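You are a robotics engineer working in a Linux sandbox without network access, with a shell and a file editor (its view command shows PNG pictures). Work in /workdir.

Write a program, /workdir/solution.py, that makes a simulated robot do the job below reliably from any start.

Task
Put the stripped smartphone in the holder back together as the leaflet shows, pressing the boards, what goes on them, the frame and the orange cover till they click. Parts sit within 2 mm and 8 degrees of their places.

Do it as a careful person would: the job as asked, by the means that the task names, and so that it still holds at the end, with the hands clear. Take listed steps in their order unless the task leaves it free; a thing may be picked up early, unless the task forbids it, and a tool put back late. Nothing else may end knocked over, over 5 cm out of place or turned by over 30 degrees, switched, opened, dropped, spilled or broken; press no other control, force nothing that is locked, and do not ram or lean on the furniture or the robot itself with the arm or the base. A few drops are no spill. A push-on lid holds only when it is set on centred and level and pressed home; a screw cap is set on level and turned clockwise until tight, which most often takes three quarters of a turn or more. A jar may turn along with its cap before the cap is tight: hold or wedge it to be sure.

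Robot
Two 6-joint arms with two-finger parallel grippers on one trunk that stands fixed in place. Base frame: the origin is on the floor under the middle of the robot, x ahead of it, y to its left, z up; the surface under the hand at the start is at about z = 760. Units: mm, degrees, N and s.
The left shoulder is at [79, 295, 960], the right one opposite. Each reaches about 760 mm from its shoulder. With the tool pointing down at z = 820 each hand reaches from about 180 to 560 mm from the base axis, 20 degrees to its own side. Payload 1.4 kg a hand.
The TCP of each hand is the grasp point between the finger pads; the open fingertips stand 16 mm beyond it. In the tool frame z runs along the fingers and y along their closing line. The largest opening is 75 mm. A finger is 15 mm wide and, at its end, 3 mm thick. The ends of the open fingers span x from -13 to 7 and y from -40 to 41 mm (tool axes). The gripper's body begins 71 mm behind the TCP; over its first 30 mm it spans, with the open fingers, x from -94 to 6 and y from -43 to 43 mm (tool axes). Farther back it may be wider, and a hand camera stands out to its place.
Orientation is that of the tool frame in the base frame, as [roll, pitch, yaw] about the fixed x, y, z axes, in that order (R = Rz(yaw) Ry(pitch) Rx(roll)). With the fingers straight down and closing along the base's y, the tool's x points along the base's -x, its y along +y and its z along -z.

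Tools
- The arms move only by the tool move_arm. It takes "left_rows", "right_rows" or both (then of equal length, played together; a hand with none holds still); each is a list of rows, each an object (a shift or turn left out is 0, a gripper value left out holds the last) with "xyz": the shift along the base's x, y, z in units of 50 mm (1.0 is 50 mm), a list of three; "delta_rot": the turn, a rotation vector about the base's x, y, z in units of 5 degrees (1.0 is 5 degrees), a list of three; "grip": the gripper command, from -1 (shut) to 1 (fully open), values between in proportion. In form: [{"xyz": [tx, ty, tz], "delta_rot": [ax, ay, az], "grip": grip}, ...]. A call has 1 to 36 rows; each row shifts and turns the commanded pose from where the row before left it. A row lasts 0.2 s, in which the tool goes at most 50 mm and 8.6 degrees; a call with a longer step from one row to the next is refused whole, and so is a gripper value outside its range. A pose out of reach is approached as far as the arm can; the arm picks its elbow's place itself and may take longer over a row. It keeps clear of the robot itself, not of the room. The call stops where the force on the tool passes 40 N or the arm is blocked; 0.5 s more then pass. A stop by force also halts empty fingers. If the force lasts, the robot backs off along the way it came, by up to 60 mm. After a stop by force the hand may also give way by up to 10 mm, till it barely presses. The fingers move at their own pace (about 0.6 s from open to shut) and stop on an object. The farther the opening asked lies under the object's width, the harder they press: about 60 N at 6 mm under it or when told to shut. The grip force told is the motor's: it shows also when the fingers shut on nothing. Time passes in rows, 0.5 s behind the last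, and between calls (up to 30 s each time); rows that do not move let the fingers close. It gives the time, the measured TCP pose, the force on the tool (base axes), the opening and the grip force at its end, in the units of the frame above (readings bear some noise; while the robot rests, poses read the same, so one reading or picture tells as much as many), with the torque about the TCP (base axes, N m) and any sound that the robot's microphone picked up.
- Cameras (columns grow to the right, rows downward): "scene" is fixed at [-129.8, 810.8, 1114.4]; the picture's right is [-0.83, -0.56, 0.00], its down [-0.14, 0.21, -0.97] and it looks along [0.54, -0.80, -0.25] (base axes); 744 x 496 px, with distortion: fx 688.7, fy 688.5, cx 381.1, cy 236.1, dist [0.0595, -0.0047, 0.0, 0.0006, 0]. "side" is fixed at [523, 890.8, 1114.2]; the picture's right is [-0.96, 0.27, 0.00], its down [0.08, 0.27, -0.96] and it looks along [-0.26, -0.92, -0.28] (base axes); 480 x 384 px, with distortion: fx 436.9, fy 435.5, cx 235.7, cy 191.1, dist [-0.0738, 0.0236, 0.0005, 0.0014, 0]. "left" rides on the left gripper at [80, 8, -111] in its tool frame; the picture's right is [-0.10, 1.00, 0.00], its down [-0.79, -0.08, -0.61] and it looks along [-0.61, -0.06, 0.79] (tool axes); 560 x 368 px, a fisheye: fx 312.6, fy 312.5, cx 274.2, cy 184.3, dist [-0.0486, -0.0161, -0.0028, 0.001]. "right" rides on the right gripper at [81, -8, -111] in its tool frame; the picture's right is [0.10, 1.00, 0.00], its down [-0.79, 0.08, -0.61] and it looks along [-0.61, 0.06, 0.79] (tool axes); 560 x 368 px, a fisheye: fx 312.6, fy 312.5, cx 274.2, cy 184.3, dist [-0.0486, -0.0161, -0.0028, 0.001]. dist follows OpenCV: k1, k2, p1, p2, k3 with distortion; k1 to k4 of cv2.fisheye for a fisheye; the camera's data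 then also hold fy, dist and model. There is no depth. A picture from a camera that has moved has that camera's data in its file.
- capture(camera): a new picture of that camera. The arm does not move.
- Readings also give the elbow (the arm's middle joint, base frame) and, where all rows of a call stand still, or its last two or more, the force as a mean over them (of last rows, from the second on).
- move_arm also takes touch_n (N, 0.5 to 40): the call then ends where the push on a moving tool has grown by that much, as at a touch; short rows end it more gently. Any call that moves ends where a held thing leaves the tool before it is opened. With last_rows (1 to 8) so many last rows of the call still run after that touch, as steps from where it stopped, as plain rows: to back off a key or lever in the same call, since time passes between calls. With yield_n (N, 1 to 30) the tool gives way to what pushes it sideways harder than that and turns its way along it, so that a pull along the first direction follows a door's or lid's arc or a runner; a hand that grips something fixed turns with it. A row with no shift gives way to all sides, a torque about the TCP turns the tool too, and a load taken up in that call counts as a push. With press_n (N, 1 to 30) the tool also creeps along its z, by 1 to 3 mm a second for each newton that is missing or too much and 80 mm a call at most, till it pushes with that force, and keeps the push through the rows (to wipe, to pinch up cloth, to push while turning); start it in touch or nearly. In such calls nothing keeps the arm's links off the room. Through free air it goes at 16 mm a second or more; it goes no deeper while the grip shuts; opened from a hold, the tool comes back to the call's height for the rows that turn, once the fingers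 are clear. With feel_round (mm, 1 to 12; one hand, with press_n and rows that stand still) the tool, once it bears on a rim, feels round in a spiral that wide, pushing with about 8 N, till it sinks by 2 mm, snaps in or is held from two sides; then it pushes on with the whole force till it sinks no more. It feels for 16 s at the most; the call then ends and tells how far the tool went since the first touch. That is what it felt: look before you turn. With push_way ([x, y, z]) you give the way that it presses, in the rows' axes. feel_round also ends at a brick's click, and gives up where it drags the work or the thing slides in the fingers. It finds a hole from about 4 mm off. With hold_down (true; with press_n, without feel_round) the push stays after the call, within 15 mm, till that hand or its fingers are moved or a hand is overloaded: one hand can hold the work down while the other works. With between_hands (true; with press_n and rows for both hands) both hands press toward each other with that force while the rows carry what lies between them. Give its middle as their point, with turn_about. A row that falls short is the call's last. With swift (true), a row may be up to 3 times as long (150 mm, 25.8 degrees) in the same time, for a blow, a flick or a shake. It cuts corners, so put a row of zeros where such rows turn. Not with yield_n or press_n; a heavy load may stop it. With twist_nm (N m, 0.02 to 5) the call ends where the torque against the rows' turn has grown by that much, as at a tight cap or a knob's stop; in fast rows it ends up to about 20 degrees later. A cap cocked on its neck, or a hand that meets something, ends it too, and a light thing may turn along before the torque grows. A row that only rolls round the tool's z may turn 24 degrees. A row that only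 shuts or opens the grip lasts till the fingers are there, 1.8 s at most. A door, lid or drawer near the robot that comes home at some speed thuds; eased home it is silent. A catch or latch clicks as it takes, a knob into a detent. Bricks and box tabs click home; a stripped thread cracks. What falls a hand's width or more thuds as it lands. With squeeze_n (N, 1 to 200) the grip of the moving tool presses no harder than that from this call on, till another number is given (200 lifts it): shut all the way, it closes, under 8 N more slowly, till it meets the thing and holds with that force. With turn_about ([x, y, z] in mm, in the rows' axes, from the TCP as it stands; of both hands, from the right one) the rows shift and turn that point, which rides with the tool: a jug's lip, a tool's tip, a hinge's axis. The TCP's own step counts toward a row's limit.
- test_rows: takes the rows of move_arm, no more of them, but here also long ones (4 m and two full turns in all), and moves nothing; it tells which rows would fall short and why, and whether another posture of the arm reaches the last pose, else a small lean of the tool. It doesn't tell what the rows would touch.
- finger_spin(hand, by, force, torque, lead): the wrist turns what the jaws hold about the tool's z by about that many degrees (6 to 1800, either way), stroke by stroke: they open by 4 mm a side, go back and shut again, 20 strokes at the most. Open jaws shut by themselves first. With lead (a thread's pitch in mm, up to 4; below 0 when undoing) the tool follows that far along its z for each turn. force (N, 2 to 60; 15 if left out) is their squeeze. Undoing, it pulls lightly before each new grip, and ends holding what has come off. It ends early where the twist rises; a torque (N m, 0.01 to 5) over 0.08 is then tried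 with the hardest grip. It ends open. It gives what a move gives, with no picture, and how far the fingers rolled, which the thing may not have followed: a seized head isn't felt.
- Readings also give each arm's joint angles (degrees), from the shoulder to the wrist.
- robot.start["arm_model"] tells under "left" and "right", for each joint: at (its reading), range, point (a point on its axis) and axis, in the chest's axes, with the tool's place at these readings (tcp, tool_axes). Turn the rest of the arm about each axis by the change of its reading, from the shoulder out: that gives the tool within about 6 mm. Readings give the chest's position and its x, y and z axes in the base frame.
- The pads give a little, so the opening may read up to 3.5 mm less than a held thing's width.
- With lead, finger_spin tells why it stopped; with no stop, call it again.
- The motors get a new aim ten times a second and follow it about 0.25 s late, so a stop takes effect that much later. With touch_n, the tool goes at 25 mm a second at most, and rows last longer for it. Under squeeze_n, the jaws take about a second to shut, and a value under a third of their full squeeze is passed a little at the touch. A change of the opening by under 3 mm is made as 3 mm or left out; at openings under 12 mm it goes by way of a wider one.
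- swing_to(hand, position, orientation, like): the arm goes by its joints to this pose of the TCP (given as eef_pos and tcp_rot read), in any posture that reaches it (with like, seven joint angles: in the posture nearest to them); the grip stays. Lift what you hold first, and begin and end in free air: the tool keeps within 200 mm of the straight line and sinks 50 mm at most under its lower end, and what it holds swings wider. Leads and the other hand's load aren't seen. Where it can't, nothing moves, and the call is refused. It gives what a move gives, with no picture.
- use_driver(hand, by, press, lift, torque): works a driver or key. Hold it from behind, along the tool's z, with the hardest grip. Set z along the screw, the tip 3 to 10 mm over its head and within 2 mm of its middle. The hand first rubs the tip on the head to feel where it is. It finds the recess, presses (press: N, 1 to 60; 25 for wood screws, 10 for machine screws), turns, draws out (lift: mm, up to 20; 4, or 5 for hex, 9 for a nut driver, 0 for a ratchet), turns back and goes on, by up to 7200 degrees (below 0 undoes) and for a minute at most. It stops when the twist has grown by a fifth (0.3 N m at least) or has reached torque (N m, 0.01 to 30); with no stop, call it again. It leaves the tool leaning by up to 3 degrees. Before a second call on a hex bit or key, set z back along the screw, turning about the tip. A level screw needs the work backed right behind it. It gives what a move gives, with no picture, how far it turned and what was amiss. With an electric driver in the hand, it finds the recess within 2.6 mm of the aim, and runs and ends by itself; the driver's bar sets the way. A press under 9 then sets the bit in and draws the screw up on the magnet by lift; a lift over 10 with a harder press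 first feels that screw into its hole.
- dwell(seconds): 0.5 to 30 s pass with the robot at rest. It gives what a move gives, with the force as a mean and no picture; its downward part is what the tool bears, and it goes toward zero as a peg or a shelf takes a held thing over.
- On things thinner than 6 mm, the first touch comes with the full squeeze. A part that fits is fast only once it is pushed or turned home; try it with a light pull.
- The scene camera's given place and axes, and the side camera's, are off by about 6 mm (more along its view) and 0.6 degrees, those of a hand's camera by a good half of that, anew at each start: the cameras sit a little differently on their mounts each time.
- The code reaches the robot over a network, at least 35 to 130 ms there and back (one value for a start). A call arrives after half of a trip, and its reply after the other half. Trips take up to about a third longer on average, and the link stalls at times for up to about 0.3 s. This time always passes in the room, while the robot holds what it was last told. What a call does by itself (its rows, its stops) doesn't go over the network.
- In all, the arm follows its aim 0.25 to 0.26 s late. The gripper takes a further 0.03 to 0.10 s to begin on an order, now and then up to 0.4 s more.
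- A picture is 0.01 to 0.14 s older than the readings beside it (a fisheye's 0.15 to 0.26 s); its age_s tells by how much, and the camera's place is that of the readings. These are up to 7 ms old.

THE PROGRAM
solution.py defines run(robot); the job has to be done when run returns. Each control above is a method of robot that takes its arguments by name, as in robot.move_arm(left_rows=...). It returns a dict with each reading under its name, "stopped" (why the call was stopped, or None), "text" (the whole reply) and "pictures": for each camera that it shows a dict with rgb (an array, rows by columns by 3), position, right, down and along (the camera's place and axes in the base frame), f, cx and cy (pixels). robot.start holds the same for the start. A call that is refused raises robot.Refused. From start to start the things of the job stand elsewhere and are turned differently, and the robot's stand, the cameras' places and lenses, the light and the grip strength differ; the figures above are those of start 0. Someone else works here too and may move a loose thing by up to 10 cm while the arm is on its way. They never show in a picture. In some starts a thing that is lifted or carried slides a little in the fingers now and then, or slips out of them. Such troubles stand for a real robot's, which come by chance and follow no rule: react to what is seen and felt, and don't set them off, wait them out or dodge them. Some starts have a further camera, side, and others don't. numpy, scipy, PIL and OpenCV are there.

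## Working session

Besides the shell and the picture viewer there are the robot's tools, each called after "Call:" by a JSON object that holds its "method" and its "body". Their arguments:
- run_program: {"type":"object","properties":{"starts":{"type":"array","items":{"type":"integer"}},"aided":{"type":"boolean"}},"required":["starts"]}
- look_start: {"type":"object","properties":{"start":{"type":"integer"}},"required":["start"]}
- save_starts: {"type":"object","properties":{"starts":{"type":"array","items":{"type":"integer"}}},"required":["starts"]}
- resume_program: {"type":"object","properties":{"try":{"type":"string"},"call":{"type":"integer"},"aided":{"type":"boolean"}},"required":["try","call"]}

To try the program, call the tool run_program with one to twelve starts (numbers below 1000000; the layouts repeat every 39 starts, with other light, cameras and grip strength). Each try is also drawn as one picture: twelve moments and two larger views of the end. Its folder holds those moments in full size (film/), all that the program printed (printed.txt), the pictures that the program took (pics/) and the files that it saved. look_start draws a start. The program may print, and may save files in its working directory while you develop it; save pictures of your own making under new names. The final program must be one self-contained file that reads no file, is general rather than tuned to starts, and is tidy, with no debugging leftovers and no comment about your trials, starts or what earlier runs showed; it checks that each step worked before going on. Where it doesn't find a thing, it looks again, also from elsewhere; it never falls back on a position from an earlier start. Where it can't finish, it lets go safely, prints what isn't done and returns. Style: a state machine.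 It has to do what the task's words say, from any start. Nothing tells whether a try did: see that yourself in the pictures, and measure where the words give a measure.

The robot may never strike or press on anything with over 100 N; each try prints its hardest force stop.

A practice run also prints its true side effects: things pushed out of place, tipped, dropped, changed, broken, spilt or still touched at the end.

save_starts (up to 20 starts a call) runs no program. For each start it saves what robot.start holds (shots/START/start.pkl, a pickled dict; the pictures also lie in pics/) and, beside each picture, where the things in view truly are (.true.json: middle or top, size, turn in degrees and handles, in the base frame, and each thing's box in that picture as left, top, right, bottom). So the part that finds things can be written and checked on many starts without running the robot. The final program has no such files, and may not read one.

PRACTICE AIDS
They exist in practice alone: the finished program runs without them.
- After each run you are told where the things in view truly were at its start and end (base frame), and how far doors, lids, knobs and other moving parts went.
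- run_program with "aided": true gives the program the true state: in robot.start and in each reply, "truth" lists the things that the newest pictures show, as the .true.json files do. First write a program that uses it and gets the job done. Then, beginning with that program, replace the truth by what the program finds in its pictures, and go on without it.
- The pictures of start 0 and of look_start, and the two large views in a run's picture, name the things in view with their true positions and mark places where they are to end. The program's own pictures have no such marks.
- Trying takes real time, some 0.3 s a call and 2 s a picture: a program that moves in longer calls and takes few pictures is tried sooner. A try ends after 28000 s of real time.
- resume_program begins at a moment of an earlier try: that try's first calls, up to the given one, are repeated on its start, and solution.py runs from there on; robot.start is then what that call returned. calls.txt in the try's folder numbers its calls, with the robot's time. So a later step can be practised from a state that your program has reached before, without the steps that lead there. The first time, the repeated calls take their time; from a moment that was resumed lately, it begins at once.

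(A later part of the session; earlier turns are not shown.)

```bash
cd /workdir/dev; cat src/70_job.py
```

```text
# ---------------------------------------------------------------- the job

class State(enum.Enum):
    CALIBRATE, SURVEY, NEXT, EXAMINE, PLAN, PICK, LAY_DOWN, INSERT, CHECK, RUB, PRESS, REVIEW, AUDIT, RECOVER, \
        FINISH, DONE = range(16)


NUDGES = np.array([(0, 0, 0), (2, 0, 0), (-2, 0, 0), (0, 2, 0), (0, -2, 0), (2, 2, 0), (2, -2, 0), (-2, 2, 0), (-2, -2, 0)], float)
DRAG_LOAD = 4.0
PAD_GIVE = 1.1
MOST_SETBACKS = 12
ROUGHLY = (24, 5)       # near enough for a picture
SURVEY_STOPS = (((-90, 0, 0, 0), (-70, 110, 0, -10), (-70, 250, 15, -10), (-150, 260, 0, -15), (-150, 100, -20, -15),
                 (-40, 30, -30, 20)),
                ((-150, 20, 20, -10), (-20, 80, -45, 0), (10, 190, -20, 5), (-20, 310, 20, 0), (-130, 330, 30, -10),
                 (-160, 180, 0, -20)))      # the left hand's x, y, bearing and lean


class Job:
    """The state machine: each state is a method that returns the next one."""

    def __init__(self, robot):
        self.robot, self.bench = robot, Bench()
        self.sounds = Counter()
        self.arms = [Arm(robot, name, self.sounds) for name in ("left", "right")]
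        self.planners, self.setbacks, self.layings = {}, Counter(), Counter()
        self.part = self.hold = None
        self.held = None        # the part's pose in the hand
        self.crosswise = False      # whether it felt as if it lay a quarter turn from how it looks
        self.doubtful = set()       # the parts whose lie has to be seen from near by
        self.on_phone = set()       # the parts that last left the fingers over the phone
        self.touches = []       # what the fingertips have done to the part since it was set down
        self.snaps = {}     # how many clicks had been heard when each part was picked
        self.springs = 0        # how often it has clicked and sprung out again under the fingertips
        self.audited = True     # whether the parts that don't click have been looked at since the last one went in
        self.suspects = None        # the parts still to be pressed again, after one was heard to come out
        self.unexplained = 0        # clicks that stayed missing even so
        self.examined = None, 0.0       # the part last seen from near by, and how surely
        self.lost_at = None     # where to look first for a part whose place is unknown
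        self.shunned = []       # parts with places where they only seemed to be
        self.surveys = 0
        self.views = []

    def run(self):
        state = State.CALIBRATE
        while state is not State.DONE:
            log(f"== {state.name} {self.part and self.part.name} t {self.robot.t} cpu {time.process_time():.0f}")  # dev
            try:
                state = getattr(self, state.name.lower())()
            except Exception as trouble:        # whatever it is, the hand is freed and the part taken up anew
                if not isinstance(trouble, Trouble): log("CRASH", __import__("traceback").format_exc()); print("CRASH", repr(trouble))  # dev
                log("TROUBLE", trouble, self.arm.reply["stopped"])  # dev
                state = self.setback(State.RECOVER) if state is not State.FINISH else State.DONE
        left = [part.name for part in self.bench.parts if part not in self.bench.seated]
        left += ["a part that came unclicked"] * (self.unexplained > 0)
        print("Not done: " + ", ".join(left) if left else "The phone is assembled.")

    def setback(self, then):
        self.setbacks[self.part] += 1
        return then if self.setbacks[self.part] <= MOST_SETBACKS else State.FINISH

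    @property
    def planner(self):
        if self.part not in self.planners:
            self.planners[self.part] = Planner(self.bench, self.arms, self.part)
        return self.planners[self.part]

    @property
    def due(self):
        return next((part for part in self.bench.parts if part not in self.bench.seated), None)

    @property
    def spare_clicks(self):
        """How many more parts are fast, by the sounds, than are taken for seated."""
        return self.sounds["snap"] - self.sounds["pop"] + self.unexplained - sum(part.clicks for part in self.bench.seated)

    @property
    def may_be_fast(self):
        """Whether the part has clicked since it was picked; it mustn't be pulled at then."""
        return self.part.clicks and self.sounds["snap"] > self.snaps.get(self.part, math.inf)

    # -- looking

    def use(self, arm):
        if arm is not self.arm:
            self.arm.park()
        self.arm = arm
        return arm

    def look(self):
        cargo = [apply(self.held, self.part.corners)] if self.arm.gripped else []
        view = self.arm.locate(self.arm.capture(), BENCH_EDGES, cargo)
        keep(view, self)  # dev
        return view

    def look_round(self, point, views, count):
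        """Adds pictures of a point from other sides till there are so many."""
        def cost(option):
            effort, arm, _, sight = option
            nearest = max((sight @ unit(view.eye - point) for view in views), default=0)
            return effort + 3 * (arm is not self.arm) + 0.12 * max(0, 50 - math.acos(min(nearest, 1)) / DEG)

        while len(views) < count:
            options = viewpoints(self.arms, point)
            if not options:
                raise Trouble("there is nowhere to look from")
            _, arm, q, _ = min(options, key=cost)
            self.use(arm).travel(q, FULL_OPENING, ROUGHLY)
            views = views + [self.look()]
            views[-1].target = point
        return views

    def sight(self, part, views):
        """How a part lies at or near its seat (None if it doesn't show there), and the views that tell."""
        goal = self.bench.seat(part)
        for count, least, reach in ((2, 0.25, 9), (4, 0.08, 9), (4, -0.05, 21))[:2 + (self.setbacks[part] > 2)]:
            views = self.look_round(apply(goal, part.middle), views, count)
            placed, score = find_on_phone(views, part, goal, reach)
            log(f"  sight {part.name} score {score:.2f}", tw(inverse(goal) @ placed))  # dev
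            for view in views: view.part = placed  # dev
            if score > least + 0.02 * apart(goal, placed)[0]:
                return placed, views
        return None, views

    def others(self, parts):
        """The outlines of the holder and of all but these parts."""
        stands = [apply(placed, part.stand_corners) for part, placed in self.bench.stands.items() if part not in parts]
        return [HOLDER_CORNERS, KNOB_CORNERS, *stands, *(silhouette(part, placed) for part, placed in self.bench.poses.items()
                                                         if part not in parts)]

    def spot(self, views, expected, reach):
        """The part's pose, if it lies as expected and within reach of there."""
        part, middle = self.part, apply(expected, self.part.middle)
        if over_holder(middle):
            nudges = [(x, y, 0) for x, y in itertools.product((-2, 0, 2), repeat=2)]
            fit = best_fit(views, part, expected, certainty((2, 2, 0.4), (2, 2, 5)), nudges)
            log("  spot on holder", fit.share, fit.resemblance, tw(inverse(expected) @ fit.pose))  # dev
            return fit.pose if fit.share > 0.3 else None
        sights, swing = best_sights(sights_of(views, self.others([part])), part, middle), min(6, 80 / part.radius)
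        find = sights and search(sights, part, middle, reach, swing * np.arange(-4, 5, 2), swing, expected,
                                 apply(expected, part.corners)[:, 2].min())
        log("  spot", find and find.score, find and tw(inverse(expected) @ find.pose))  # dev
        if not find or find.score < 0.1:
            return None
        if part.small and quarter_turns(expected) != 1:
            flipped = find.pose @ shift(*part.middle) @ turn("x", 180) @ shift(*-part.middle)
            evidence = [compare(*sights[0], part, placed, np.zeros((1, 2)))[0][0] for placed in (find.pose, flipped)]
            if evidence[1] > evidence[0] + 0.1:
                log("  flipped?", evidence)  # dev
                return None
        return fit_lying(views, part, find.pose)

    def fit_held(self, views, slide, rise):
        """Refines the part's pose in the fingers, where it may have slid and risen by about so much."""
        closing, up = self.held[1, :3], (self.arm.hand @ self.held)[2, :3]
        along = unit(np.cross(closing, up))
        axes = np.array([along, closing, np.cross(along, closing)])
        to_axes = np.kron(np.eye(2), axes)
        information = to_axes.T @ certainty((slide, 0.3, rise), (0.6, 1.5, 0.8)) @ to_axes
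        nudges = np.outer((0, 1.3, -1.3, 2.6, -2.6), axes[2]) if rise > 0.5 else np.zeros((1, 3))
        fit = best_fit([self.arm.inside(view) for view in views], self.part, self.held, information, nudges)
        log(f"  held share {fit.share:.2f} like {fit.resemblance:.2f}", tw(inverse(self.held) @ fit.pose))  # dev
        self.held = fit.pose
        views[-1].part = views[-1].hand @ self.held  # dev
        return fit

    def settle_held(self, view, point, low, high):
        """Moves the held part along the line of sight, on which a picture says least, till a point of it is between two heights."""
        there = apply(view.hand @ self.held, point)
        sight = unit(there - view.eye)
        change = np.clip(there[2], low, high) - there[2]
        self.held = inverse(view.hand) @ shift(*(sight * np.clip(change / sight[2], -3, 3))) @ view.hand @ self.held
        if change: log("  settled", change)  # dev

    def tour(self, arm, stops):
        """Pictures over an arm's side of the bench, with the fingers at several openings."""
        views = []
        for x, y, bearing, lean in stops:
            postures = (arm.reach(hand_pose((x, y * arm.side, 100), bearing * arm.side, lean + more)) for more in (0, 10, 20, 30))
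            q = next((q for q in postures if q is not None), None)
            if q is not None:
                self.use(arm).travel(q, (70, 20, 45)[len(views) % 3], ROUGHLY)
                views.append(arm.capture())
        return views

    # -- states: finding things

    def calibrate(self):
        """Finds the mat, and learns how each hand and its camera truly stand."""
        pictures = self.robot.start["pictures"]
        if self.setbacks[None]:
            pictures = {name: self.robot.capture(camera=name)["pictures"][name] for name in pictures}
        mat = find_mat([View(picture) for picture in pictures.values()])
        if mat is None:
            for arm in self.arms:
                arm.play(arm.ramp([arm.aim + (arm.rest - arm.aim) / 3]))
            return self.setback(State.CALIBRATE)
        for arm in self.arms[::-1]:
            arm.base = inverse(mat)
            arm.park()
        for arm in self.arms:
            views = self.tour(arm, SURVEY_STOPS[0])
            arm.find_mount(views)
            self.views += [arm.locate(view, BENCH_EDGES) for view in views]
        for view in self.views: keep(view, self)  # dev
        return State.SURVEY

    def survey(self):
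        """Looks for all loose parts over the whole bench."""
        bench = self.bench
        if self.surveys:
            self.views = [arm.locate(view, BENCH_EDGES) for arm in sorted(self.arms, key=lambda arm: arm is not self.arm)
                          for view in self.tour(arm, SURVEY_STOPS[self.surveys % 2])]
            for view in self.views: keep(view, self)  # dev
        self.surveys += 1
        loose = [part for part in bench.parts if part not in bench.seated]
        found = take_stock(self.views, loose, self.others(loose), self.shunned, SURVEY_ROUNDS)
        for part, find in found.items():
            log(f"  found {part.name} {find.score:.2f} {find.level}", tw(find.pose))  # dev
            sure = find.score >= 0.45 and lies_plainly(part, find.pose)
            if sure or part in self.doubtful or part not in bench.poses:
                bench.note(part, find.pose)
                (self.doubtful.discard if sure else self.doubtful.add)(part)
        return State.CHECK if self.part in self.on_phone else State.NEXT

    def next(self):
        if self.spare_clicks < 0:
            return State.REVIEW
        self.part, self.suspects = self.due, None
        if self.part is None:
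            return State.FINISH
        if self.part.clicks and not self.audited:
            return State.AUDIT
        return State.PLAN if self.part in self.bench.poses else self.setback(State.SURVEY)

    def audit(self):
        """Makes sure that work beside them has left the small parts that don't click in their pockets."""
        bench, views, self.audited = self.bench, [], True
        for part in [part for part in bench.seated if part.small and not part.clicks]:
            views = [view for view in views if np.linalg.norm(view.target - part.seat[:3, 3]) < 45]
            placed, views = self.sight(part, views)
            if placed is None or not sits_well(part, to_twist(inverse(bench.seat(part)) @ placed)):
                self.part, self.touches, self.hold = part, [], None
                bench.seated.remove(part)
                self.planners.pop(part, None)
                return self.setback(State.CHECK)
        return State.NEXT

    def review(self):
        """Takes up again, nearest first, the parts that may have been heard to come out."""
        bench = self.bench
        if self.suspects is None:
            fast = [part for part in bench.seated if part.clicks]
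            here = apply(self.arm.hand, TIP)
            self.suspects = fast[-1:] if fast[-1].shell else \
                sorted(fast, key=lambda part: np.linalg.norm((bench.seat(part)[:3, 3] - here)[:2]) + part.radius)
        if not self.suspects:
            self.unexplained += 1
            return State.NEXT
        self.part, self.touches, self.springs = self.suspects.pop(0), [], 0
        bench.seated.remove(self.part)
        return State.CHECK

    def examine(self):
        """Looks at the part from near by, or for it round where it was last."""
        part, bench = self.part, self.bench
        point = self.lost_at = apply(bench.poses.pop(part), part.middle) if part in bench.poses else self.lost_at
        if not viewpoints(self.arms, point):
            return self.shun(point)
        views = self.look_round(point, [], 3)
        rivals = [other for other in bench.parts if other.small and part.small and other is not part
                  and (other in self.doubtful or other not in bench.poses)]
        hidden, least = self.others([part, *rivals]), max(-0.05 - 0.03 * self.setbacks[part], -0.2) + 0.3 * (not part.tumbles)
        found = take_stock(views, [part, *rivals], hidden, [], [(least, True, 0.04)], point[:2])
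        if part not in found or found[part].score < 0.2:
            found |= take_stock(views, [part], self.others([part]), [], [(0.4, True, 0.04)])
        for other, find in found.items():
< truncated lines 282-377 >
...- apply(placed @ hand, TIP)
            if np.linalg.norm(miss[:2]) < 2.3 and -1.2 < miss[2] < higher + 0.85:
                break
            log("  off the grasp", arm.count, miss)  # dev
            near = np.linalg.norm(miss) < 2.3
        return placed

    def refine(self, placed):
        """The part's pose from a new picture, given one that is nearly right."""
        view = self.look()
        fit = best_fit([view], self.part, placed, lying(placed, 0.03, 0.05 if lies_flat(placed) else 2), 0.6 * NUDGES[:5])
        log(f"  near share {fit.share:.2f} like {fit.resemblance:.2f}", tw(inverse(placed) @ fit.pose))  # dev
        view.part = fit.pose  # dev
        return fit.pose if fit.share > 0.2 else placed

    def shut_on(self, placed):
        """Shuts the fingers on the part and sees how it sits in them; tells whether they hold it."""
        arm, grasp = self.arm, self.hold.grasp
        self.held = inverse(grasp.hand)
        self.held[[0, 2], 3] = (inverse(arm.hand) @ placed)[[0, 2], 3]
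        arm.clicked, self.snaps[self.part] = False, self.sounds["snap"]
        arm.grip(0, grasp.grip.squeeze)
        felt = arm.opening + PAD_GIVE
        self.crosswise = self.part.near_square and abs(felt - 2 * self.part.half[1 - grasp.grip.axis]) < 0.4
        if arm.reply["stopped"] or arm.squeeze < 12 or not -grasp.grip.give < felt - grasp.grip.width < 1 or self.crosswise:
            log("  missed", arm.opening - grasp.grip.width, arm.squeeze, arm.reply["stopped"])  # dev
            arm.grip(self.hold.opening, 10)
            return False
        arm.gripped = arm.opening
        self.fit_held([self.look()], 0.15, 1.5)
        return True

    def let_go(self, spare):
        """Eases off, opens by a little and rises; gives the part's pose as it was let go."""
        arm, width = self.arm, self.hold.grasp.grip.width
        arm.gripped = None
        if arm.clicked:     # a firm grip would lever it out again
            arm.play([arm.aim], 0, squeeze_n=2)
        arm.ease()
        placed, before = arm.hand @ self.held, arm.hand
        for _ in range(3):      # a smaller change of the opening would go by way of a wider one
            arm.grip(min(max(width + spare, arm.opening + 3.5), FULL_OPENING), 10)
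            log("  opened", arm.opening - width, arm.squeeze, arm.hand[:3, 3] - before[:3, 3], dict(self.sounds))  # dev
            if arm.squeeze < 6 and arm.opening > width + 1:
                break
        arm.lift(18)
        self.touches, self.springs = [], 0
        return placed

    def lay_down(self):
        part, hold, arm = self.part, self.hold, self.arm
        if hold.laid is None:
            self.hold = hold = self.planner.lay_down([replace(hold, cost=0.0)])
            if hold is None:
                raise Trouble("there is no room to lay the part down")
        hand = hold.laid @ hold.grasp.hand
        arm.travel(arm.joints_for(shift(z=HOVER) @ hand))
        self.look()
        arm.servo(shift(z=6) @ hand, (3, 3, 2), 2)
        arm.land(apply(arm.hand @ self.held, part.corners)[:, 2].min(), 1.0)
        middle = apply(self.let_go(self.planner.widest(hold.grasp, hold.laid)), part.middle)
        self.bench.poses[part] = resting(part, hold.settled, middle, 0.0)
        if hold.grasp.laying and abs(hold.grasp.lean) > 42 or not lies_flat(hold.settled) or not hold.grasp.grip.length:
            self.doubtful.add(part)
        self.layings[part] += 1
        return self.setback(State.NEXT) if self.layings[part] > 3 else State.NEXT

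    def land_corner(self, corner, wanted, accept):
        """Sets a point of the held part down over its seat; gives by how much it is off, if that is accepted."""
        part, arm, goal = self.part, self.arm, self.bench.seat(self.part)
        outward = (goal @ inverse(self.held))[:2, 2]
        bias = -3.5 * max(0.0, np.linalg.norm(outward) - 0.35) * unit(outward)      # a leaning hand lands farther out
        arm.servo(shift(z=part.rim + 4.5) @ goal @ wanted @ inverse(self.held), (1.5, 1.5, 2), 1.2, apply(self.held, corner))
        self.views = self.views[-1:] + [self.look()]
        self.fit_held(self.views, 0.6, 0.6)
        for _ in range(3):
            point = apply(self.held, corner)
            arm.servo(goal @ shift(*bias, part.rim + 1.6) @ wanted @ inverse(self.held), (0.7, 0.7, 1.1),
                      np.clip(30 / part.radius, 0.35, 1), point)
            hover = apply(inverse(goal) @ arm.hand, point) - apply(wanted, corner)  # dev
            arm.land(apply(inverse(goal) @ arm.hand, point)[2], part.rim + 0.5, point)
            view = self.look()
            self.settle_held(view, corner, goal[2, 3] - 0.3, math.inf)
            placed = inverse(goal) @ view.hand @ self.held
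            miss = apply(placed, corner) - apply(wanted, corner)
            view.part = goal @ placed  # dev
            log("  landed", arm.count, hover, "->", miss, f"yaw {heading(placed):.1f}")  # dev
            if accept(miss[:2], heading(placed)):
                return miss[:2]
            bias -= 0.5 * np.clip(miss[:2], -2, 2)
            arm.lift(part.rim + 2.5 - miss[2])
        return None

    def drag(self, point, way, room, first):
        """Draws a point of the hand along x and y in turn, this far to a wall each; tells whether the walls held it."""
        arm, axes = self.arm, self.bench.seat(self.part)[:3, :3]
        start, pull = apply(arm.hand, point), np.array([0, 0, -DRAG_LOAD])
        arm.bear([axes @ pull], point)
        for axis in (first, 1 - first):
            trace = []  # dev
            for force in np.arange(1.8, 7.5, 0.8):
                pull[axis] = way[axis] * force
                arm.bear([axes @ pull], point)
                beyond = way * (axes.T @ (apply(arm.hand, point) - start))[:2] - room
                trace.append(beyond[axis])  # dev
                if beyond.max() > 5.5 or beyond.min() < -room.max() - 4:
                    log("  slid", axis, np.array(trace), beyond)  # dev
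                    return False
                if beyond[axis] > 0.5 * force + 0.3:
                    break
            log("  dragged", axis, np.array(trace))  # dev
            pull[axis] = way[axis] * 2.0
        arm.bear([axes @ pull], point)
        return True

    def seek(self, way, first):
        """One try at getting the held part into its seat; tells whether it seems to be in."""
        part, arm, goal = self.part, self.arm, self.bench.seat(self.part)
        inward, short = way * part.guide.value, np.abs(part.shortfall)
        wanted = entry(part, way, self.hold.raised)
        if part.guide is Guide.NOTHING:
            return self.land_corner(np.zeros(3), wanted, lambda miss, yaw: np.abs(miss).max() < 1.3
                                    and abs(yaw) * DEG * part.radius < 0.7) is not None
        corner = np.array([*way * part.half, 0])
        miss = self.land_corner(corner, wanted, lambda miss, _: np.all((inward * miss < short - 0.6) & (inward * miss > -2.6)))
        point = apply(self.held, corner)
        if miss is None or not self.drag(point, inward, short - inward * miss, first):
            return False
        view = self.look()
        view.part = view.hand @ self.held  # dev
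        off, doubt = (apply(inverse(goal) @ view.hand, point) - corner) * [*inward, 1], blur(view, goal[:3, 3])
        log("  cornered", way, off, f"yaw {heading(inverse(goal) @ view.hand @ self.held):.1f}")  # dev
        if np.any(off[:2] < -1.5 * doubt) or np.any(off[:2] > 2.2 * doubt):
            return False
        if self.hold.raised:        # the far side will drop in as it is let go
            return True
        level = pose(goal[:3, :3], apply(arm.hand, point) - goal[:3, :3] @ corner - 0.5 * UP) @ inverse(self.held)
        stops = arm.line(level, point)
        pull = 1.5 if part.guide is Guide.LID else 2.5 + 1.2 * (off[:2] < -0.8)     # a lid would draw the phone along
        push = goal[:3, :3] @ [*pull * inward, -6]
        arm.bear([push] * len(stops), point, stops)
        arm.bear([push / 2 - 3 * UP, -6 * UP], self.held[:3, 3])
        view = self.look()
        view.part = view.hand @ self.held  # dev
        place = (inverse(goal) @ view.hand @ self.held)[:3, 3]
        log("  level", tw(inverse(goal) @ view.hand @ self.held))  # dev
        riding = place[2] - off[2] > (2.5 if part.clicks else 0.95)
        return arm.clicked or not riding and np.all(np.abs(place[:2]) < 2.0 * doubt)

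    def push_home(self, point):
        """Presses ever harder till it clicks."""
        for forces in ((10, 14, 18, 21, 24), (24, 27, 30, 32)):
            if not self.arm.clicked:
                with contextlib.suppress(Blocked):
                    self.arm.bear([-force * UP for force in forces], point)
                log("  pressed", self.arm.force, self.arm.clicked, apply(self.arm.hand, point) - self.bench.seat(self.part)[:3, 3])  # dev

    def insert(self):
        part, hold, arm, goal = self.part, self.hold, self.arm, self.bench.seat(self.part)
        arm.travel(arm.joints_for(shift(z=part.rim + 10) @ goal @ turn("y", -hold.raised) @ hold.grasp.hand))
        self.views = [self.look()]
        log("  q", arm.q / DEG)  # dev
        for attempt in range(5):
            first = 0 if part.shell else attempt % 2
            if self.seek(hold.ways[attempt % len(hold.ways)], first) or self.may_be_fast:
                firm = part.clicks and not part.thin and not hold.raised and math.hypot(*hold.grasp.grip.middle) < 11
                if firm:
                    self.push_home(self.held[:3, 3])
                if self.may_be_fast or not firm or attempt:
                    return self.release()
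            arm.lift(part.rim + 5)
        self.planner.blame(hold)
        return self.setback(State.LAY_DOWN)

    def release(self):
        """Lets go of the part over its seat."""
        self.bench.poses[self.part] = self.bench.seat(self.part)
        self.on_phone.add(self.part)
        self.let_go(self.planner.widest(self.hold.grasp, self.bench.seat(self.part)))
        return State.CHECK

    def check(self):
        """Sees how the part lies after it was let go over its seat, and what is still to be done to it."""
        part, arm, goal = self.part, self.arm, self.bench.seat(self.part)
        if self.may_be_fast and self.spare_clicks > 0:
            return self.seated()
        arm.grip(min(2 * part.radius + 40, FULL_OPENING), 45)
        placed, _ = self.sight(part, [self.look()])
        off = np.zeros(6) if placed is None else to_twist(inverse(goal) @ placed)
        aside, pressed = np.abs(off[:2]).max(), self.touches[-1:] == [State.PRESS]
        if self.may_be_fast and (not part.small if placed is None else aside < 1.8):
            return self.seated() if pressed and self.springs != 1 else State.PRESS
        if placed is None:
            return self.setback(State.EXAMINE)
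        self.bench.poses[part] = placed
        self.doubtful.discard(part)
        if not part.clicks and sits_well(part, off):
            return self.seated()
        swing = abs(off[5]) * (part.symmetry <= 4)
        if swing < min(10, 120 / part.radius) * DEG and len(self.touches) < 4:
            ends = aside + swing * part.radius * part.long * (not part.shell)
            if part.clicks and ends < (1.3 if part.guide is Guide.POCKET else 2.0) and not pressed:
                return State.PRESS
            if part.guide is Guide.POCKET and aside < min(3.5, 0.65 * min(part.half)) and self.touches.count(State.RUB) < 2:
                return State.RUB
        if self.hold:
            self.planner.blame(self.hold)
        return self.setback(State.PLAN)

    def seated(self):
        self.bench.poses[self.part] = self.bench.seat(self.part)
        self.bench.seated.append(self.part)
        self.audited &= self.part.clicks
        return State.NEXT

    def touch(self, state):
        """Sets the fingertips lightly on the part as it lies over its seat; gives the point of the hand that bears."""
        part, placed = self.part, self.bench.seat(self.part)
        self.touches.append(state)
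        placed[:2, 3] = self.bench.poses[part][:2, 3]
        arm, hand, point = self.planner.press_pose(placed)
        self.use(arm).travel(arm.joints_for(shift(z=8) @ hand), part.press_opening)
        self.look()
        arm.servo(shift(z=4) @ hand, (1, 1, 1.2), 1, point)
        arm.clicked = False
        arm.land(apply(arm.hand, point)[2] - apply(hand, point)[2], 2.7, point)
        return point

    def rub(self):
        """Draws a part that rides on its seat's rim into the seat with the fingertips."""
        off = to_twist(inverse(self.bench.seat(self.part)) @ self.bench.poses[self.part])
        lean = off[:2] + 0.5 * self.part.half * [-off[4], off[3]]       # it rides up on the side to which it is off
        way, point = -lean / np.abs(lean).max(), self.touch(State.RUB)
        start = apply(self.arm.hand, point)
        far = 3.5 if self.part.guide is Guide.POCKET else np.linalg.norm(off[:2])
        for force in (1.5, 2.3, 3.1, 3.9, 4.7):
            self.arm.bear([[*force * way, -DRAG_LOAD]], point)
            log("  rubbed", way, apply(self.arm.hand, point) - start)  # dev
            if np.linalg.norm((apply(self.arm.hand, point) - start)[:2]) > far:
                break
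        self.arm.lift(18)
        return State.CHECK

    def press(self):
        """Presses the part home with the fingertips."""
        before = self.sounds["snap"]
        self.push_home(self.touch(State.PRESS))
        self.arm.lift(18)
        self.springs = self.springs + 1 if self.sounds["snap"] > before and not self.arm.clicked else 0
        if self.springs > 1:        # so it is loose, and may be picked again
            self.snaps[self.part] = self.sounds["snap"]
        return State.CHECK

    def recover(self):
        """Gets the hand free after something went wrong."""
        part, arm = self.part, self.arm
        if arm.gripped and self.may_be_fast:
            return self.release()
        if self.lost_at is None and not arm.gripped:
            self.lost_at = apply(arm.hand, TIP) * [1, 1, 0]
            if part and part not in self.bench.poses and over_holder(self.lost_at):
                self.bench.poses[part], self.touches = self.bench.seat(part), []
                self.on_phone.add(part)
        if apply(arm.hand, TIP)[2] < 45:
            arm.lift(15)
        if arm.gripped:
            self.planner.blame(self.hold)
            self.hold = replace(self.hold, laid=None)
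            return State.LAY_DOWN
        if part in self.bench.poses and over_holder(self.bench.poses[part][:3, 3]):
            return State.CHECK
        return State.EXAMINE if part else State.CALIBRATE

    def finish(self):
        """Lets go of whatever is held, low over the bench, and clears the hands away."""
        arm = self.arm
        if arm.gripped:
            self.lay_down()
        arm.park()
        return State.DONE


def run(robot):
    Job(robot).run()
```

```bash
cd /workdir/dev; cat src/25_parts.py
```

```text
# ---------------------------------------------------------------- the parts
# A part's frame has its origin under its middle and, once it is seated, the mat frame's axes.

class Paint(enum.Enum):
    """Red, green and blue in the light from above, with the mat as the standard; then how much it shines."""
    RED = (1.17, 0.5, 0.45, 0)
    AMBER = (1.3, 0.85, 0.5, 0.3)
    ORANGE = (1.43, 0.72, 0.38, 0)
    YELLOW = (1.33, 1.13, 0.53, 0)
    GREEN = (0.53, 0.77, 0.57, 0.9)
    BLUE = (0.55, 0.68, 1.0, 0.3)
    NAVY = (0.6, 0.66, 0.76, 0.9)
    BLACK = (0.39, 0.39, 0.42, 0.4)
    GLASS = (0.47, 0.45, 0.44, 1)
    GREY = (0.62, 0.64, 0.67, 0)
    MESH = (0.77, 0.74, 0.68, 0.25)
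    WHITE = (1.52, 1.5, 1.42, 0)
    STEEL = (1.02, 1.0, 0.95, 0.5)
    SILVER = (1.55, 1.52, 1.45, 0.9)
    GOLD = (1.4, 1.17, 0.6, 1)

    @property
    def rgb(self):
        return np.array(self.value[:3])


@dataclass
class Shape:
    """A block, a disc or a flat patch on a part; one without paint is a hole."""
    size: tuple
    z: tuple
    paint: Paint
    at: tuple = (0.0, 0.0)
    corner: float = 0.0
    solid: bool = True

    def covers(self, points, margin=0.0):
        beyond = np.abs(points[:, :2] - self.at) - np.array(self.size) / 2 + self.corner
        return np.linalg.norm(np.maximum(beyond, 0), axis=1) + np.minimum(beyond.max(1), 0) < self.corner + margin

    def rim(self, gap):
        """Points round its outline, and their outward normals."""
        flat, points, normals = np.array(self.size) / 2 - self.corner, [], []
        trim = 0 if self.corner else 0.9
        for normal in np.array([[1, 0], [0, 1], [-1, 0], [0, -1]]):
            across = normal[::-1] * [-1, 1]
            out, half = abs(flat @ normal), abs(flat @ across)
            if half > trim:
                for along in np.linspace(trim - half, half - trim, max(2, int(2 * half / gap))):
                    points.append((out + self.corner) * normal + along * across)
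                    normals.append(normal)
            count = math.ceil(self.corner * math.pi / 2 / gap)
            for angle in (np.arange(count) + 0.5) * math.pi / 2 / max(count, 1):
                normals.append(normal * math.cos(angle) + across * math.sin(angle))
                points.append(out * normal + half * across + self.corner * normals[-1])
        return np.array(points) + self.at, np.column_stack([normals, np.zeros(len(normals))])

    def faces(self):
        """Its faces' outlines and normals, the top last."""
        corners = np.array([(1, 1), (-1, 1), (-1, -1), (1, -1), (1, 1)]) * (np.array(self.size) / 2 - self.corner) + self.at
        ring = []
        for quarter, (a, b) in enumerate(zip(corners, corners[1:])):
            angles = (quarter + np.linspace(0, 1, 4 if self.corner else 1)[::-1]) * math.pi / 2
            arc = (a + self.corner * np.column_stack([np.cos(angles), np.sin(angles)]))[::-1]
            count = math.ceil(np.linalg.norm(b - a) / 20)
            ring += [*arc[:-1], *(arc[-1] + (b - a) * i / count for i in range(count))]
        low, high = (np.column_stack([ring, np.full(len(ring), z)]) for z in self.z)
        for i in range(len(ring)) if self.solid else ():
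            yield np.array([low[i - 1], low[i], high[i], high[i - 1]]), unit(np.cross(low[i] - low[i - 1], UP))
        if self.solid:
            yield low, -UP
        yield high, UP


def patch(size, z, paint, at=(0.0, 0.0), corner=0.0):
    return Shape(size, (z, z), paint, at, corner, False)


def spot(width, z, paint, at=(0.0, 0.0)):
    return patch((width, width), z, paint, at, width / 2)


def socket(size, at, board):
    """The low wall round a seat on a board."""
    return [Shape((size[0] + 2.5, size[1] + 2.5), (2, 3.1), Paint.STEEL, at), patch(size, 2.85, board, at)]


@dataclass
class Grip:
    """Two opposite faces: their normal's axis, their middle, how far apart and how long and high they are."""
    axis: int
    middle: tuple
    width: float
    length: float
    z: tuple
    floor: float        # the fingers stay this far over the part's underside at its seat
    cost: float = 0.0
    squeeze: float = 45.0
    seats: bool = True      # or it only serves to lay the part down elsewhere
    give: float = 1.5       # how much narrower the part may prove


class Guide(enum.Enum):
    """What leads a part into its seat; the value is the way to draw its low corner, outwards or inwards."""
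    POCKET = 1
    NOTHING = 0
    LID = -1


class Part:
    """A part with its seat (on the phone or on a board), the height of the rim round that, and where to press it."""

    def __init__(self, name, shapes, seat, symmetry, rim, grips=None, floor=0.0, on=None, guide=Guide.POCKET,
                 clicks=True, press=(0, 0, 0), on_stand=False, thin=False, slack=2.6):
        self.name, self.shapes, self.symmetry, self.on, self.clicks = name, shapes, symmetry, on, clicks
        self.seat, self.rim, self.guide, self.on_stand = shift(*seat), rim, guide, on_stand
        self.press_at, self.press_opening = np.array(press[:2], float), press[2]
        solids = [shape for shape in shapes if shape.solid]
        self.half = np.max([np.abs(s.at) + np.array(s.size) / 2 for s in solids], axis=0)
        self.height = max(s.z[1] for s in solids)
        self.radius = math.hypot(*self.half)
        self.small, self.long, self.shell = self.radius < 12, max(self.half) > 30, self.radius > 60
        self.tumbles, self.near_square = self.radius < 17, symmetry == 2 and np.ptp(self.half) < 0.6
        self.shortfall = guide.value * np.minimum(slack, 0.52 * self.half)      # of its low corner, as it is set down
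        self.thin = thin        # it doesn't stand out of the fingers far enough to be pressed home in them
        self.middle = np.array([0, 0, self.height / 2])
        self.corners = np.array(list(itertools.product(*zip(-self.half, self.half), (0, self.height))))
        self.skirt = np.array([[*point, min(self.height, 3)] for point in Shape(2 * self.half, (0, 0), None).rim(1.5)[0]])
        self.stand = np.array([[*-np.maximum(self.half - 2.5, 3), -STAND_Z], [*np.maximum(self.half - 2.5, 3), -0.5]])
        self.stand_corners = np.array(list(itertools.product(*self.stand.T)))
        self.blocks = np.array([[[*(s.at + k * np.array(s.size) / 2), z] for k, z in zip((-1, 1), s.z)] for s in solids])
        self.grips = grips or [Grip(axis, (0, 0), 2 * self.half[axis], 2 * self.half[1 - axis], (0, self.height), floor)
                               for axis in (0, 1) if 2 * self.half[axis] < FULL_OPENING - 10]
        self.edges = np.vstack([rows for shape in shapes for rows in self.edges_of(shape)])
        outlines, normals, self.paints = zip(*((*face, shape.paint) for shape in shapes for face in shape.faces()))
        self.points, self.normals = np.vstack(outlines), np.array(normals)
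        self.starts = np.cumsum([0, *map(len, outlines)])       # where each face's outline begins among the points
        self.looks = np.array([paint.value if paint else (0, 0, 0, 0) for paint in self.paints])

    def edges_of(self, shape):
        points, outward = shape.rim(1.2 if self.radius < 20 else 2.0)
        below = [s.paint for s in self.shapes[:self.shapes.index(shape)] if s.covers(np.array([shape.at]))[0]]
        step = unit(shape.paint.rgb - below[-1].rgb) if below and shape.paint and below[-1] else ANY
        each = np.ones((len(points), 1))
        along = np.cross(UP, outward)
        body, facing = shape.solid and shape.z[0] == 0, outward - 0.25 * UP
        yield np.hstack([points, each * shape.z[1], along, -outward, each * step, each * UP, facing if body else each * UP])
        if body:
            yield np.hstack([points, each * shape.z[0], along, each * UP, each * ANY, facing, facing])
            yield np.hstack([points, each * shape.z[0], along, -outward, each * ANY, each * -UP, each * -UP])

    def edges_from(self, eye):
        """The edges that the part itself doesn't hide from a place in its frame."""
        points = self.edges[:, None, :3]
        way = unit(eye - points) + 1e-9
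        inset = np.array([0.5, 0.5, 0.3])
        a, b = (self.blocks[:, 0] + inset - points) / way, (self.blocks[:, 1] - inset - points) / way
        hidden = np.maximum(np.minimum(a, b).max(2), 0.6) < np.maximum(a, b).min(2)
        return self.edges[~hidden.any(1)]

    def turns(self):
        """The turns about its z that leave it as it is."""
        return [turn("z", 360 * i / self.symmetry) for i in range(self.symmetry)]

    def facings(self, odd):
        """The rotations that lay it upright each way round or, if it can tumble and odd ones are wanted, on any face."""
        if not self.speck(odd):
            return [turn("z", angle) for angle in range(0, 360 // self.symmetry, 90 if np.ptp(self.half) < 5 else 180)]
        return [np.eye(4)] + ([turn("x", 90), turn("x", 180)] + [turn("y", 90)] * (self.symmetry < 4 and self.small)) * odd

    def speck(self, odd):
        """Whether its outline tells too little of its bearing."""
        return self.small or self.tumbles and odd


def make_parts():
    """The parts in the leaflet's order."""
    p = Paint
    loose = dict(rim=2.1, floor=3.0, clicks=False)
    logic = Part("logic board", [
        Shape((50, 34.5), (0, 2), p.NAVY), *socket((13.1, 15.2), (13.15, -7.85), p.NAVY),
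        *socket((15.2, 14.2), (-11.5, -6.7), p.NAVY), *socket((10.2, 10.2), (12.0, 10.7), p.NAVY),
        *socket((12.2, 12.2), (-12.5, 10.2), p.NAVY),
        *[Shape((3.5, 12.05), (2, 6.55), p.STEEL, (x, 0.1)) for x in (-23.27, 23.27)]],
        (0, 30.7, FLOOR_Z), 1, 2.1, on_stand=True,
        grips=[Grip(0, (0, 0.1), 50, 12, (2, 6.5), 3.0)] + [Grip(1, (x, 0.1), 12, 3.5, (2, 6.5), 3.4, 3) for x in (-23.3, 23.3)])
    charging = Part("charging board", [
        Shape((28.1, 21.3), (0, 2), p.GREEN), *socket((12.2, 18.3), (-7.02, -0.36), p.GREEN),
        Shape((8.9, 6.85), (2, 5.55), p.SILVER, (6.15, -7.9))],
        (-5.6, -53.5, FLOOR_Z), 1, 2.1, on_stand=True, press=(-1, 2, 0),
        grips=[Grip(0, (6.15, -7.9), 9, 7, (2, 5.5), 3.3), Grip(1, (6.15, -7.9), 7, 9, (2, 5.5), 2.7)])
    return [
        Part("headphone module", [Shape((7.9, 12.9), (0, 5.7), p.WHITE),
                                  *[patch((5.85, 1.55), 5.9, p.GOLD, (0, y)) for y in (-3.63, 0, 3.63)]],
             (17, 57.8, FLOOR_Z), 2, **loose),
        Part("selfie camera", [Shape((9.1, 9.1), (0, 5.0), p.AMBER), spot(5.85, 5.25, p.GLASS)],
             (-17, 59.5, FLOOR_Z), 4, **loose),
        Part("earpiece", [Shape((13.95, 6.95), (0, 4.95), p.BLACK), patch((11.4, 4.9), 5.15, p.RED)],
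             (0, 61, FLOOR_Z), 2, **loose),
        Part("vibration motor", [Shape((9.85, 9.85), (0, 5.1), p.SILVER, corner=4.925), spot(6.6, 5.25, p.BLUE)],
             (17.5, -55.5, FLOOR_Z), 12, **loose),
        charging, logic,
        Part("sim reader", [Shape((13.1, 15.1), (0, 3.7), p.WHITE), patch((7.9, 8.9), 3.9, p.RED),
                            patch((4.7, 5.3), 3.95, p.GOLD)],
             (13.15, -7.85, 2), 2, 1.6, floor=2.1, on=logic, on_stand=True, thin=True),
        Part("shield can", [Shape((15.0, 14.05), (0, 3.7), p.GOLD)],
             (-11.6, -8.2, 2), 2, 1.6, floor=2.1, on=logic, on_stand=True, thin=True),
        Part("wide camera", [Shape((10, 10), (0, 5.85), p.BLACK), spot(5.8, 6.5, p.BLUE), spot(2.8, 6.5, p.GLASS)],
             (12.0, 10.7, 2), 4, 1.6, floor=2.8, on=logic),
        Part("main camera", [Shape((11.9, 11.9), (0, 6.75), p.SILVER), spot(9.65, 7.15, p.GLASS)],
             (-12.5, 10.2, 2), 4, 1.6, floor=3.4, on=logic),
        Part("loudspeaker", [Shape((11.9, 18), (0, 5.2), p.GREY), patch((8.5, 13.3), 5.6, p.MESH)],
             (-6.7, -0.6, 2), 2, 1.6, on=charging,      # a finger beside the charging socket is apt to wedge
             grips=[Grip(0, (0, 0), 11.9, 18, (0, 5.2), 2.8, 6), Grip(1, (0, 0), 18, 11.9, (0, 5.2), 2.8)]),
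        Part("battery", [Shape((48, 52), (0, 5.85), p.WHITE), patch((48, 4.4), 5.9, p.YELLOW, (0, 23.8))],
             (0, -15.1, FLOOR_Z), 1, **loose),
        Part("link strip", [Shape((7.2, 60.2), (4.3, 5.27), p.AMBER),
                            *[Shape((6.3, 5.1), (0, 5.55), p.SILVER, (0, y)) for y in (-33.33, 33.33)]],
             (1.4, -14.7, FLOOR_Z + 2), 2, 2.8, guide=Guide.NOTHING, press=(0, 0, 64),
             thin=True, grips=[Grip(0, (0, 0), 7, 30, (4.3, 5.3), floor, cost, 20) for floor, cost in ((1.8, 0), (3.2, 4), (3.9, 6))]),
        Part("connector clip", [Shape((18.6, 9.1), (1.4, 2.35), p.STEEL),
                                *[Shape((5.6, 8.9), (0, 3.6), p.STEEL, (x, 0)) for x in (-12.1, 12.1)],
                                *[spot(1.85, 3.7, p.BLACK, (x, 0)) for x in (-12.0, 12.0)]],
             (1.4, -11.7, 5.7), 2, 0.8, on=logic, guide=Guide.NOTHING, on_stand=True,
             grips=[Grip(0, (0, 0), 29.8, 8.9, (0, 3.6), 1.0)] + [Grip(1, (x, 0), 8.9, 5.6, (0, 3.6), 0.4, 1) for x in (-12.1, 12.1)]),
        Part("mid frame", [Shape((55.6, 137), (0, 10.5), p.GREY, corner=7.2), patch((53, 53.9), 10.5, None, (0, -14.95)),
                           patch((36.6, 13.4), 10.7, p.WHITE, (0, 23.66)), spot(10.7, 10.5, None, (-12.5, 40.75)),
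                           spot(8.7, 10.5, None, (12.1, 41.25))],
             (0, 0, FLOOR_Z), 1, 4.0, press=(0, -13, 66), slack=1.5,
             grips=[Grip(0, (0, 0), 55.6, 137, (0, 10.5), 4.0), Grip(1, (0, 40.25), 56.5, 20, (9, 10.5), 4.0, 6, seats=False)]),
        Part("rear cover", [Shape((59.05, 140), (0, 10.3), p.ORANGE, corner=9.3),
                            patch((41.9, 17.9), 10.7, p.BLACK, (0, 40.73), 5.2)],
             (0, 0, FLOOR_Z + 1), 1, 7.0, floor=4.0, guide=Guide.LID, press=(0, 0, 40), slack=1.9)]
```

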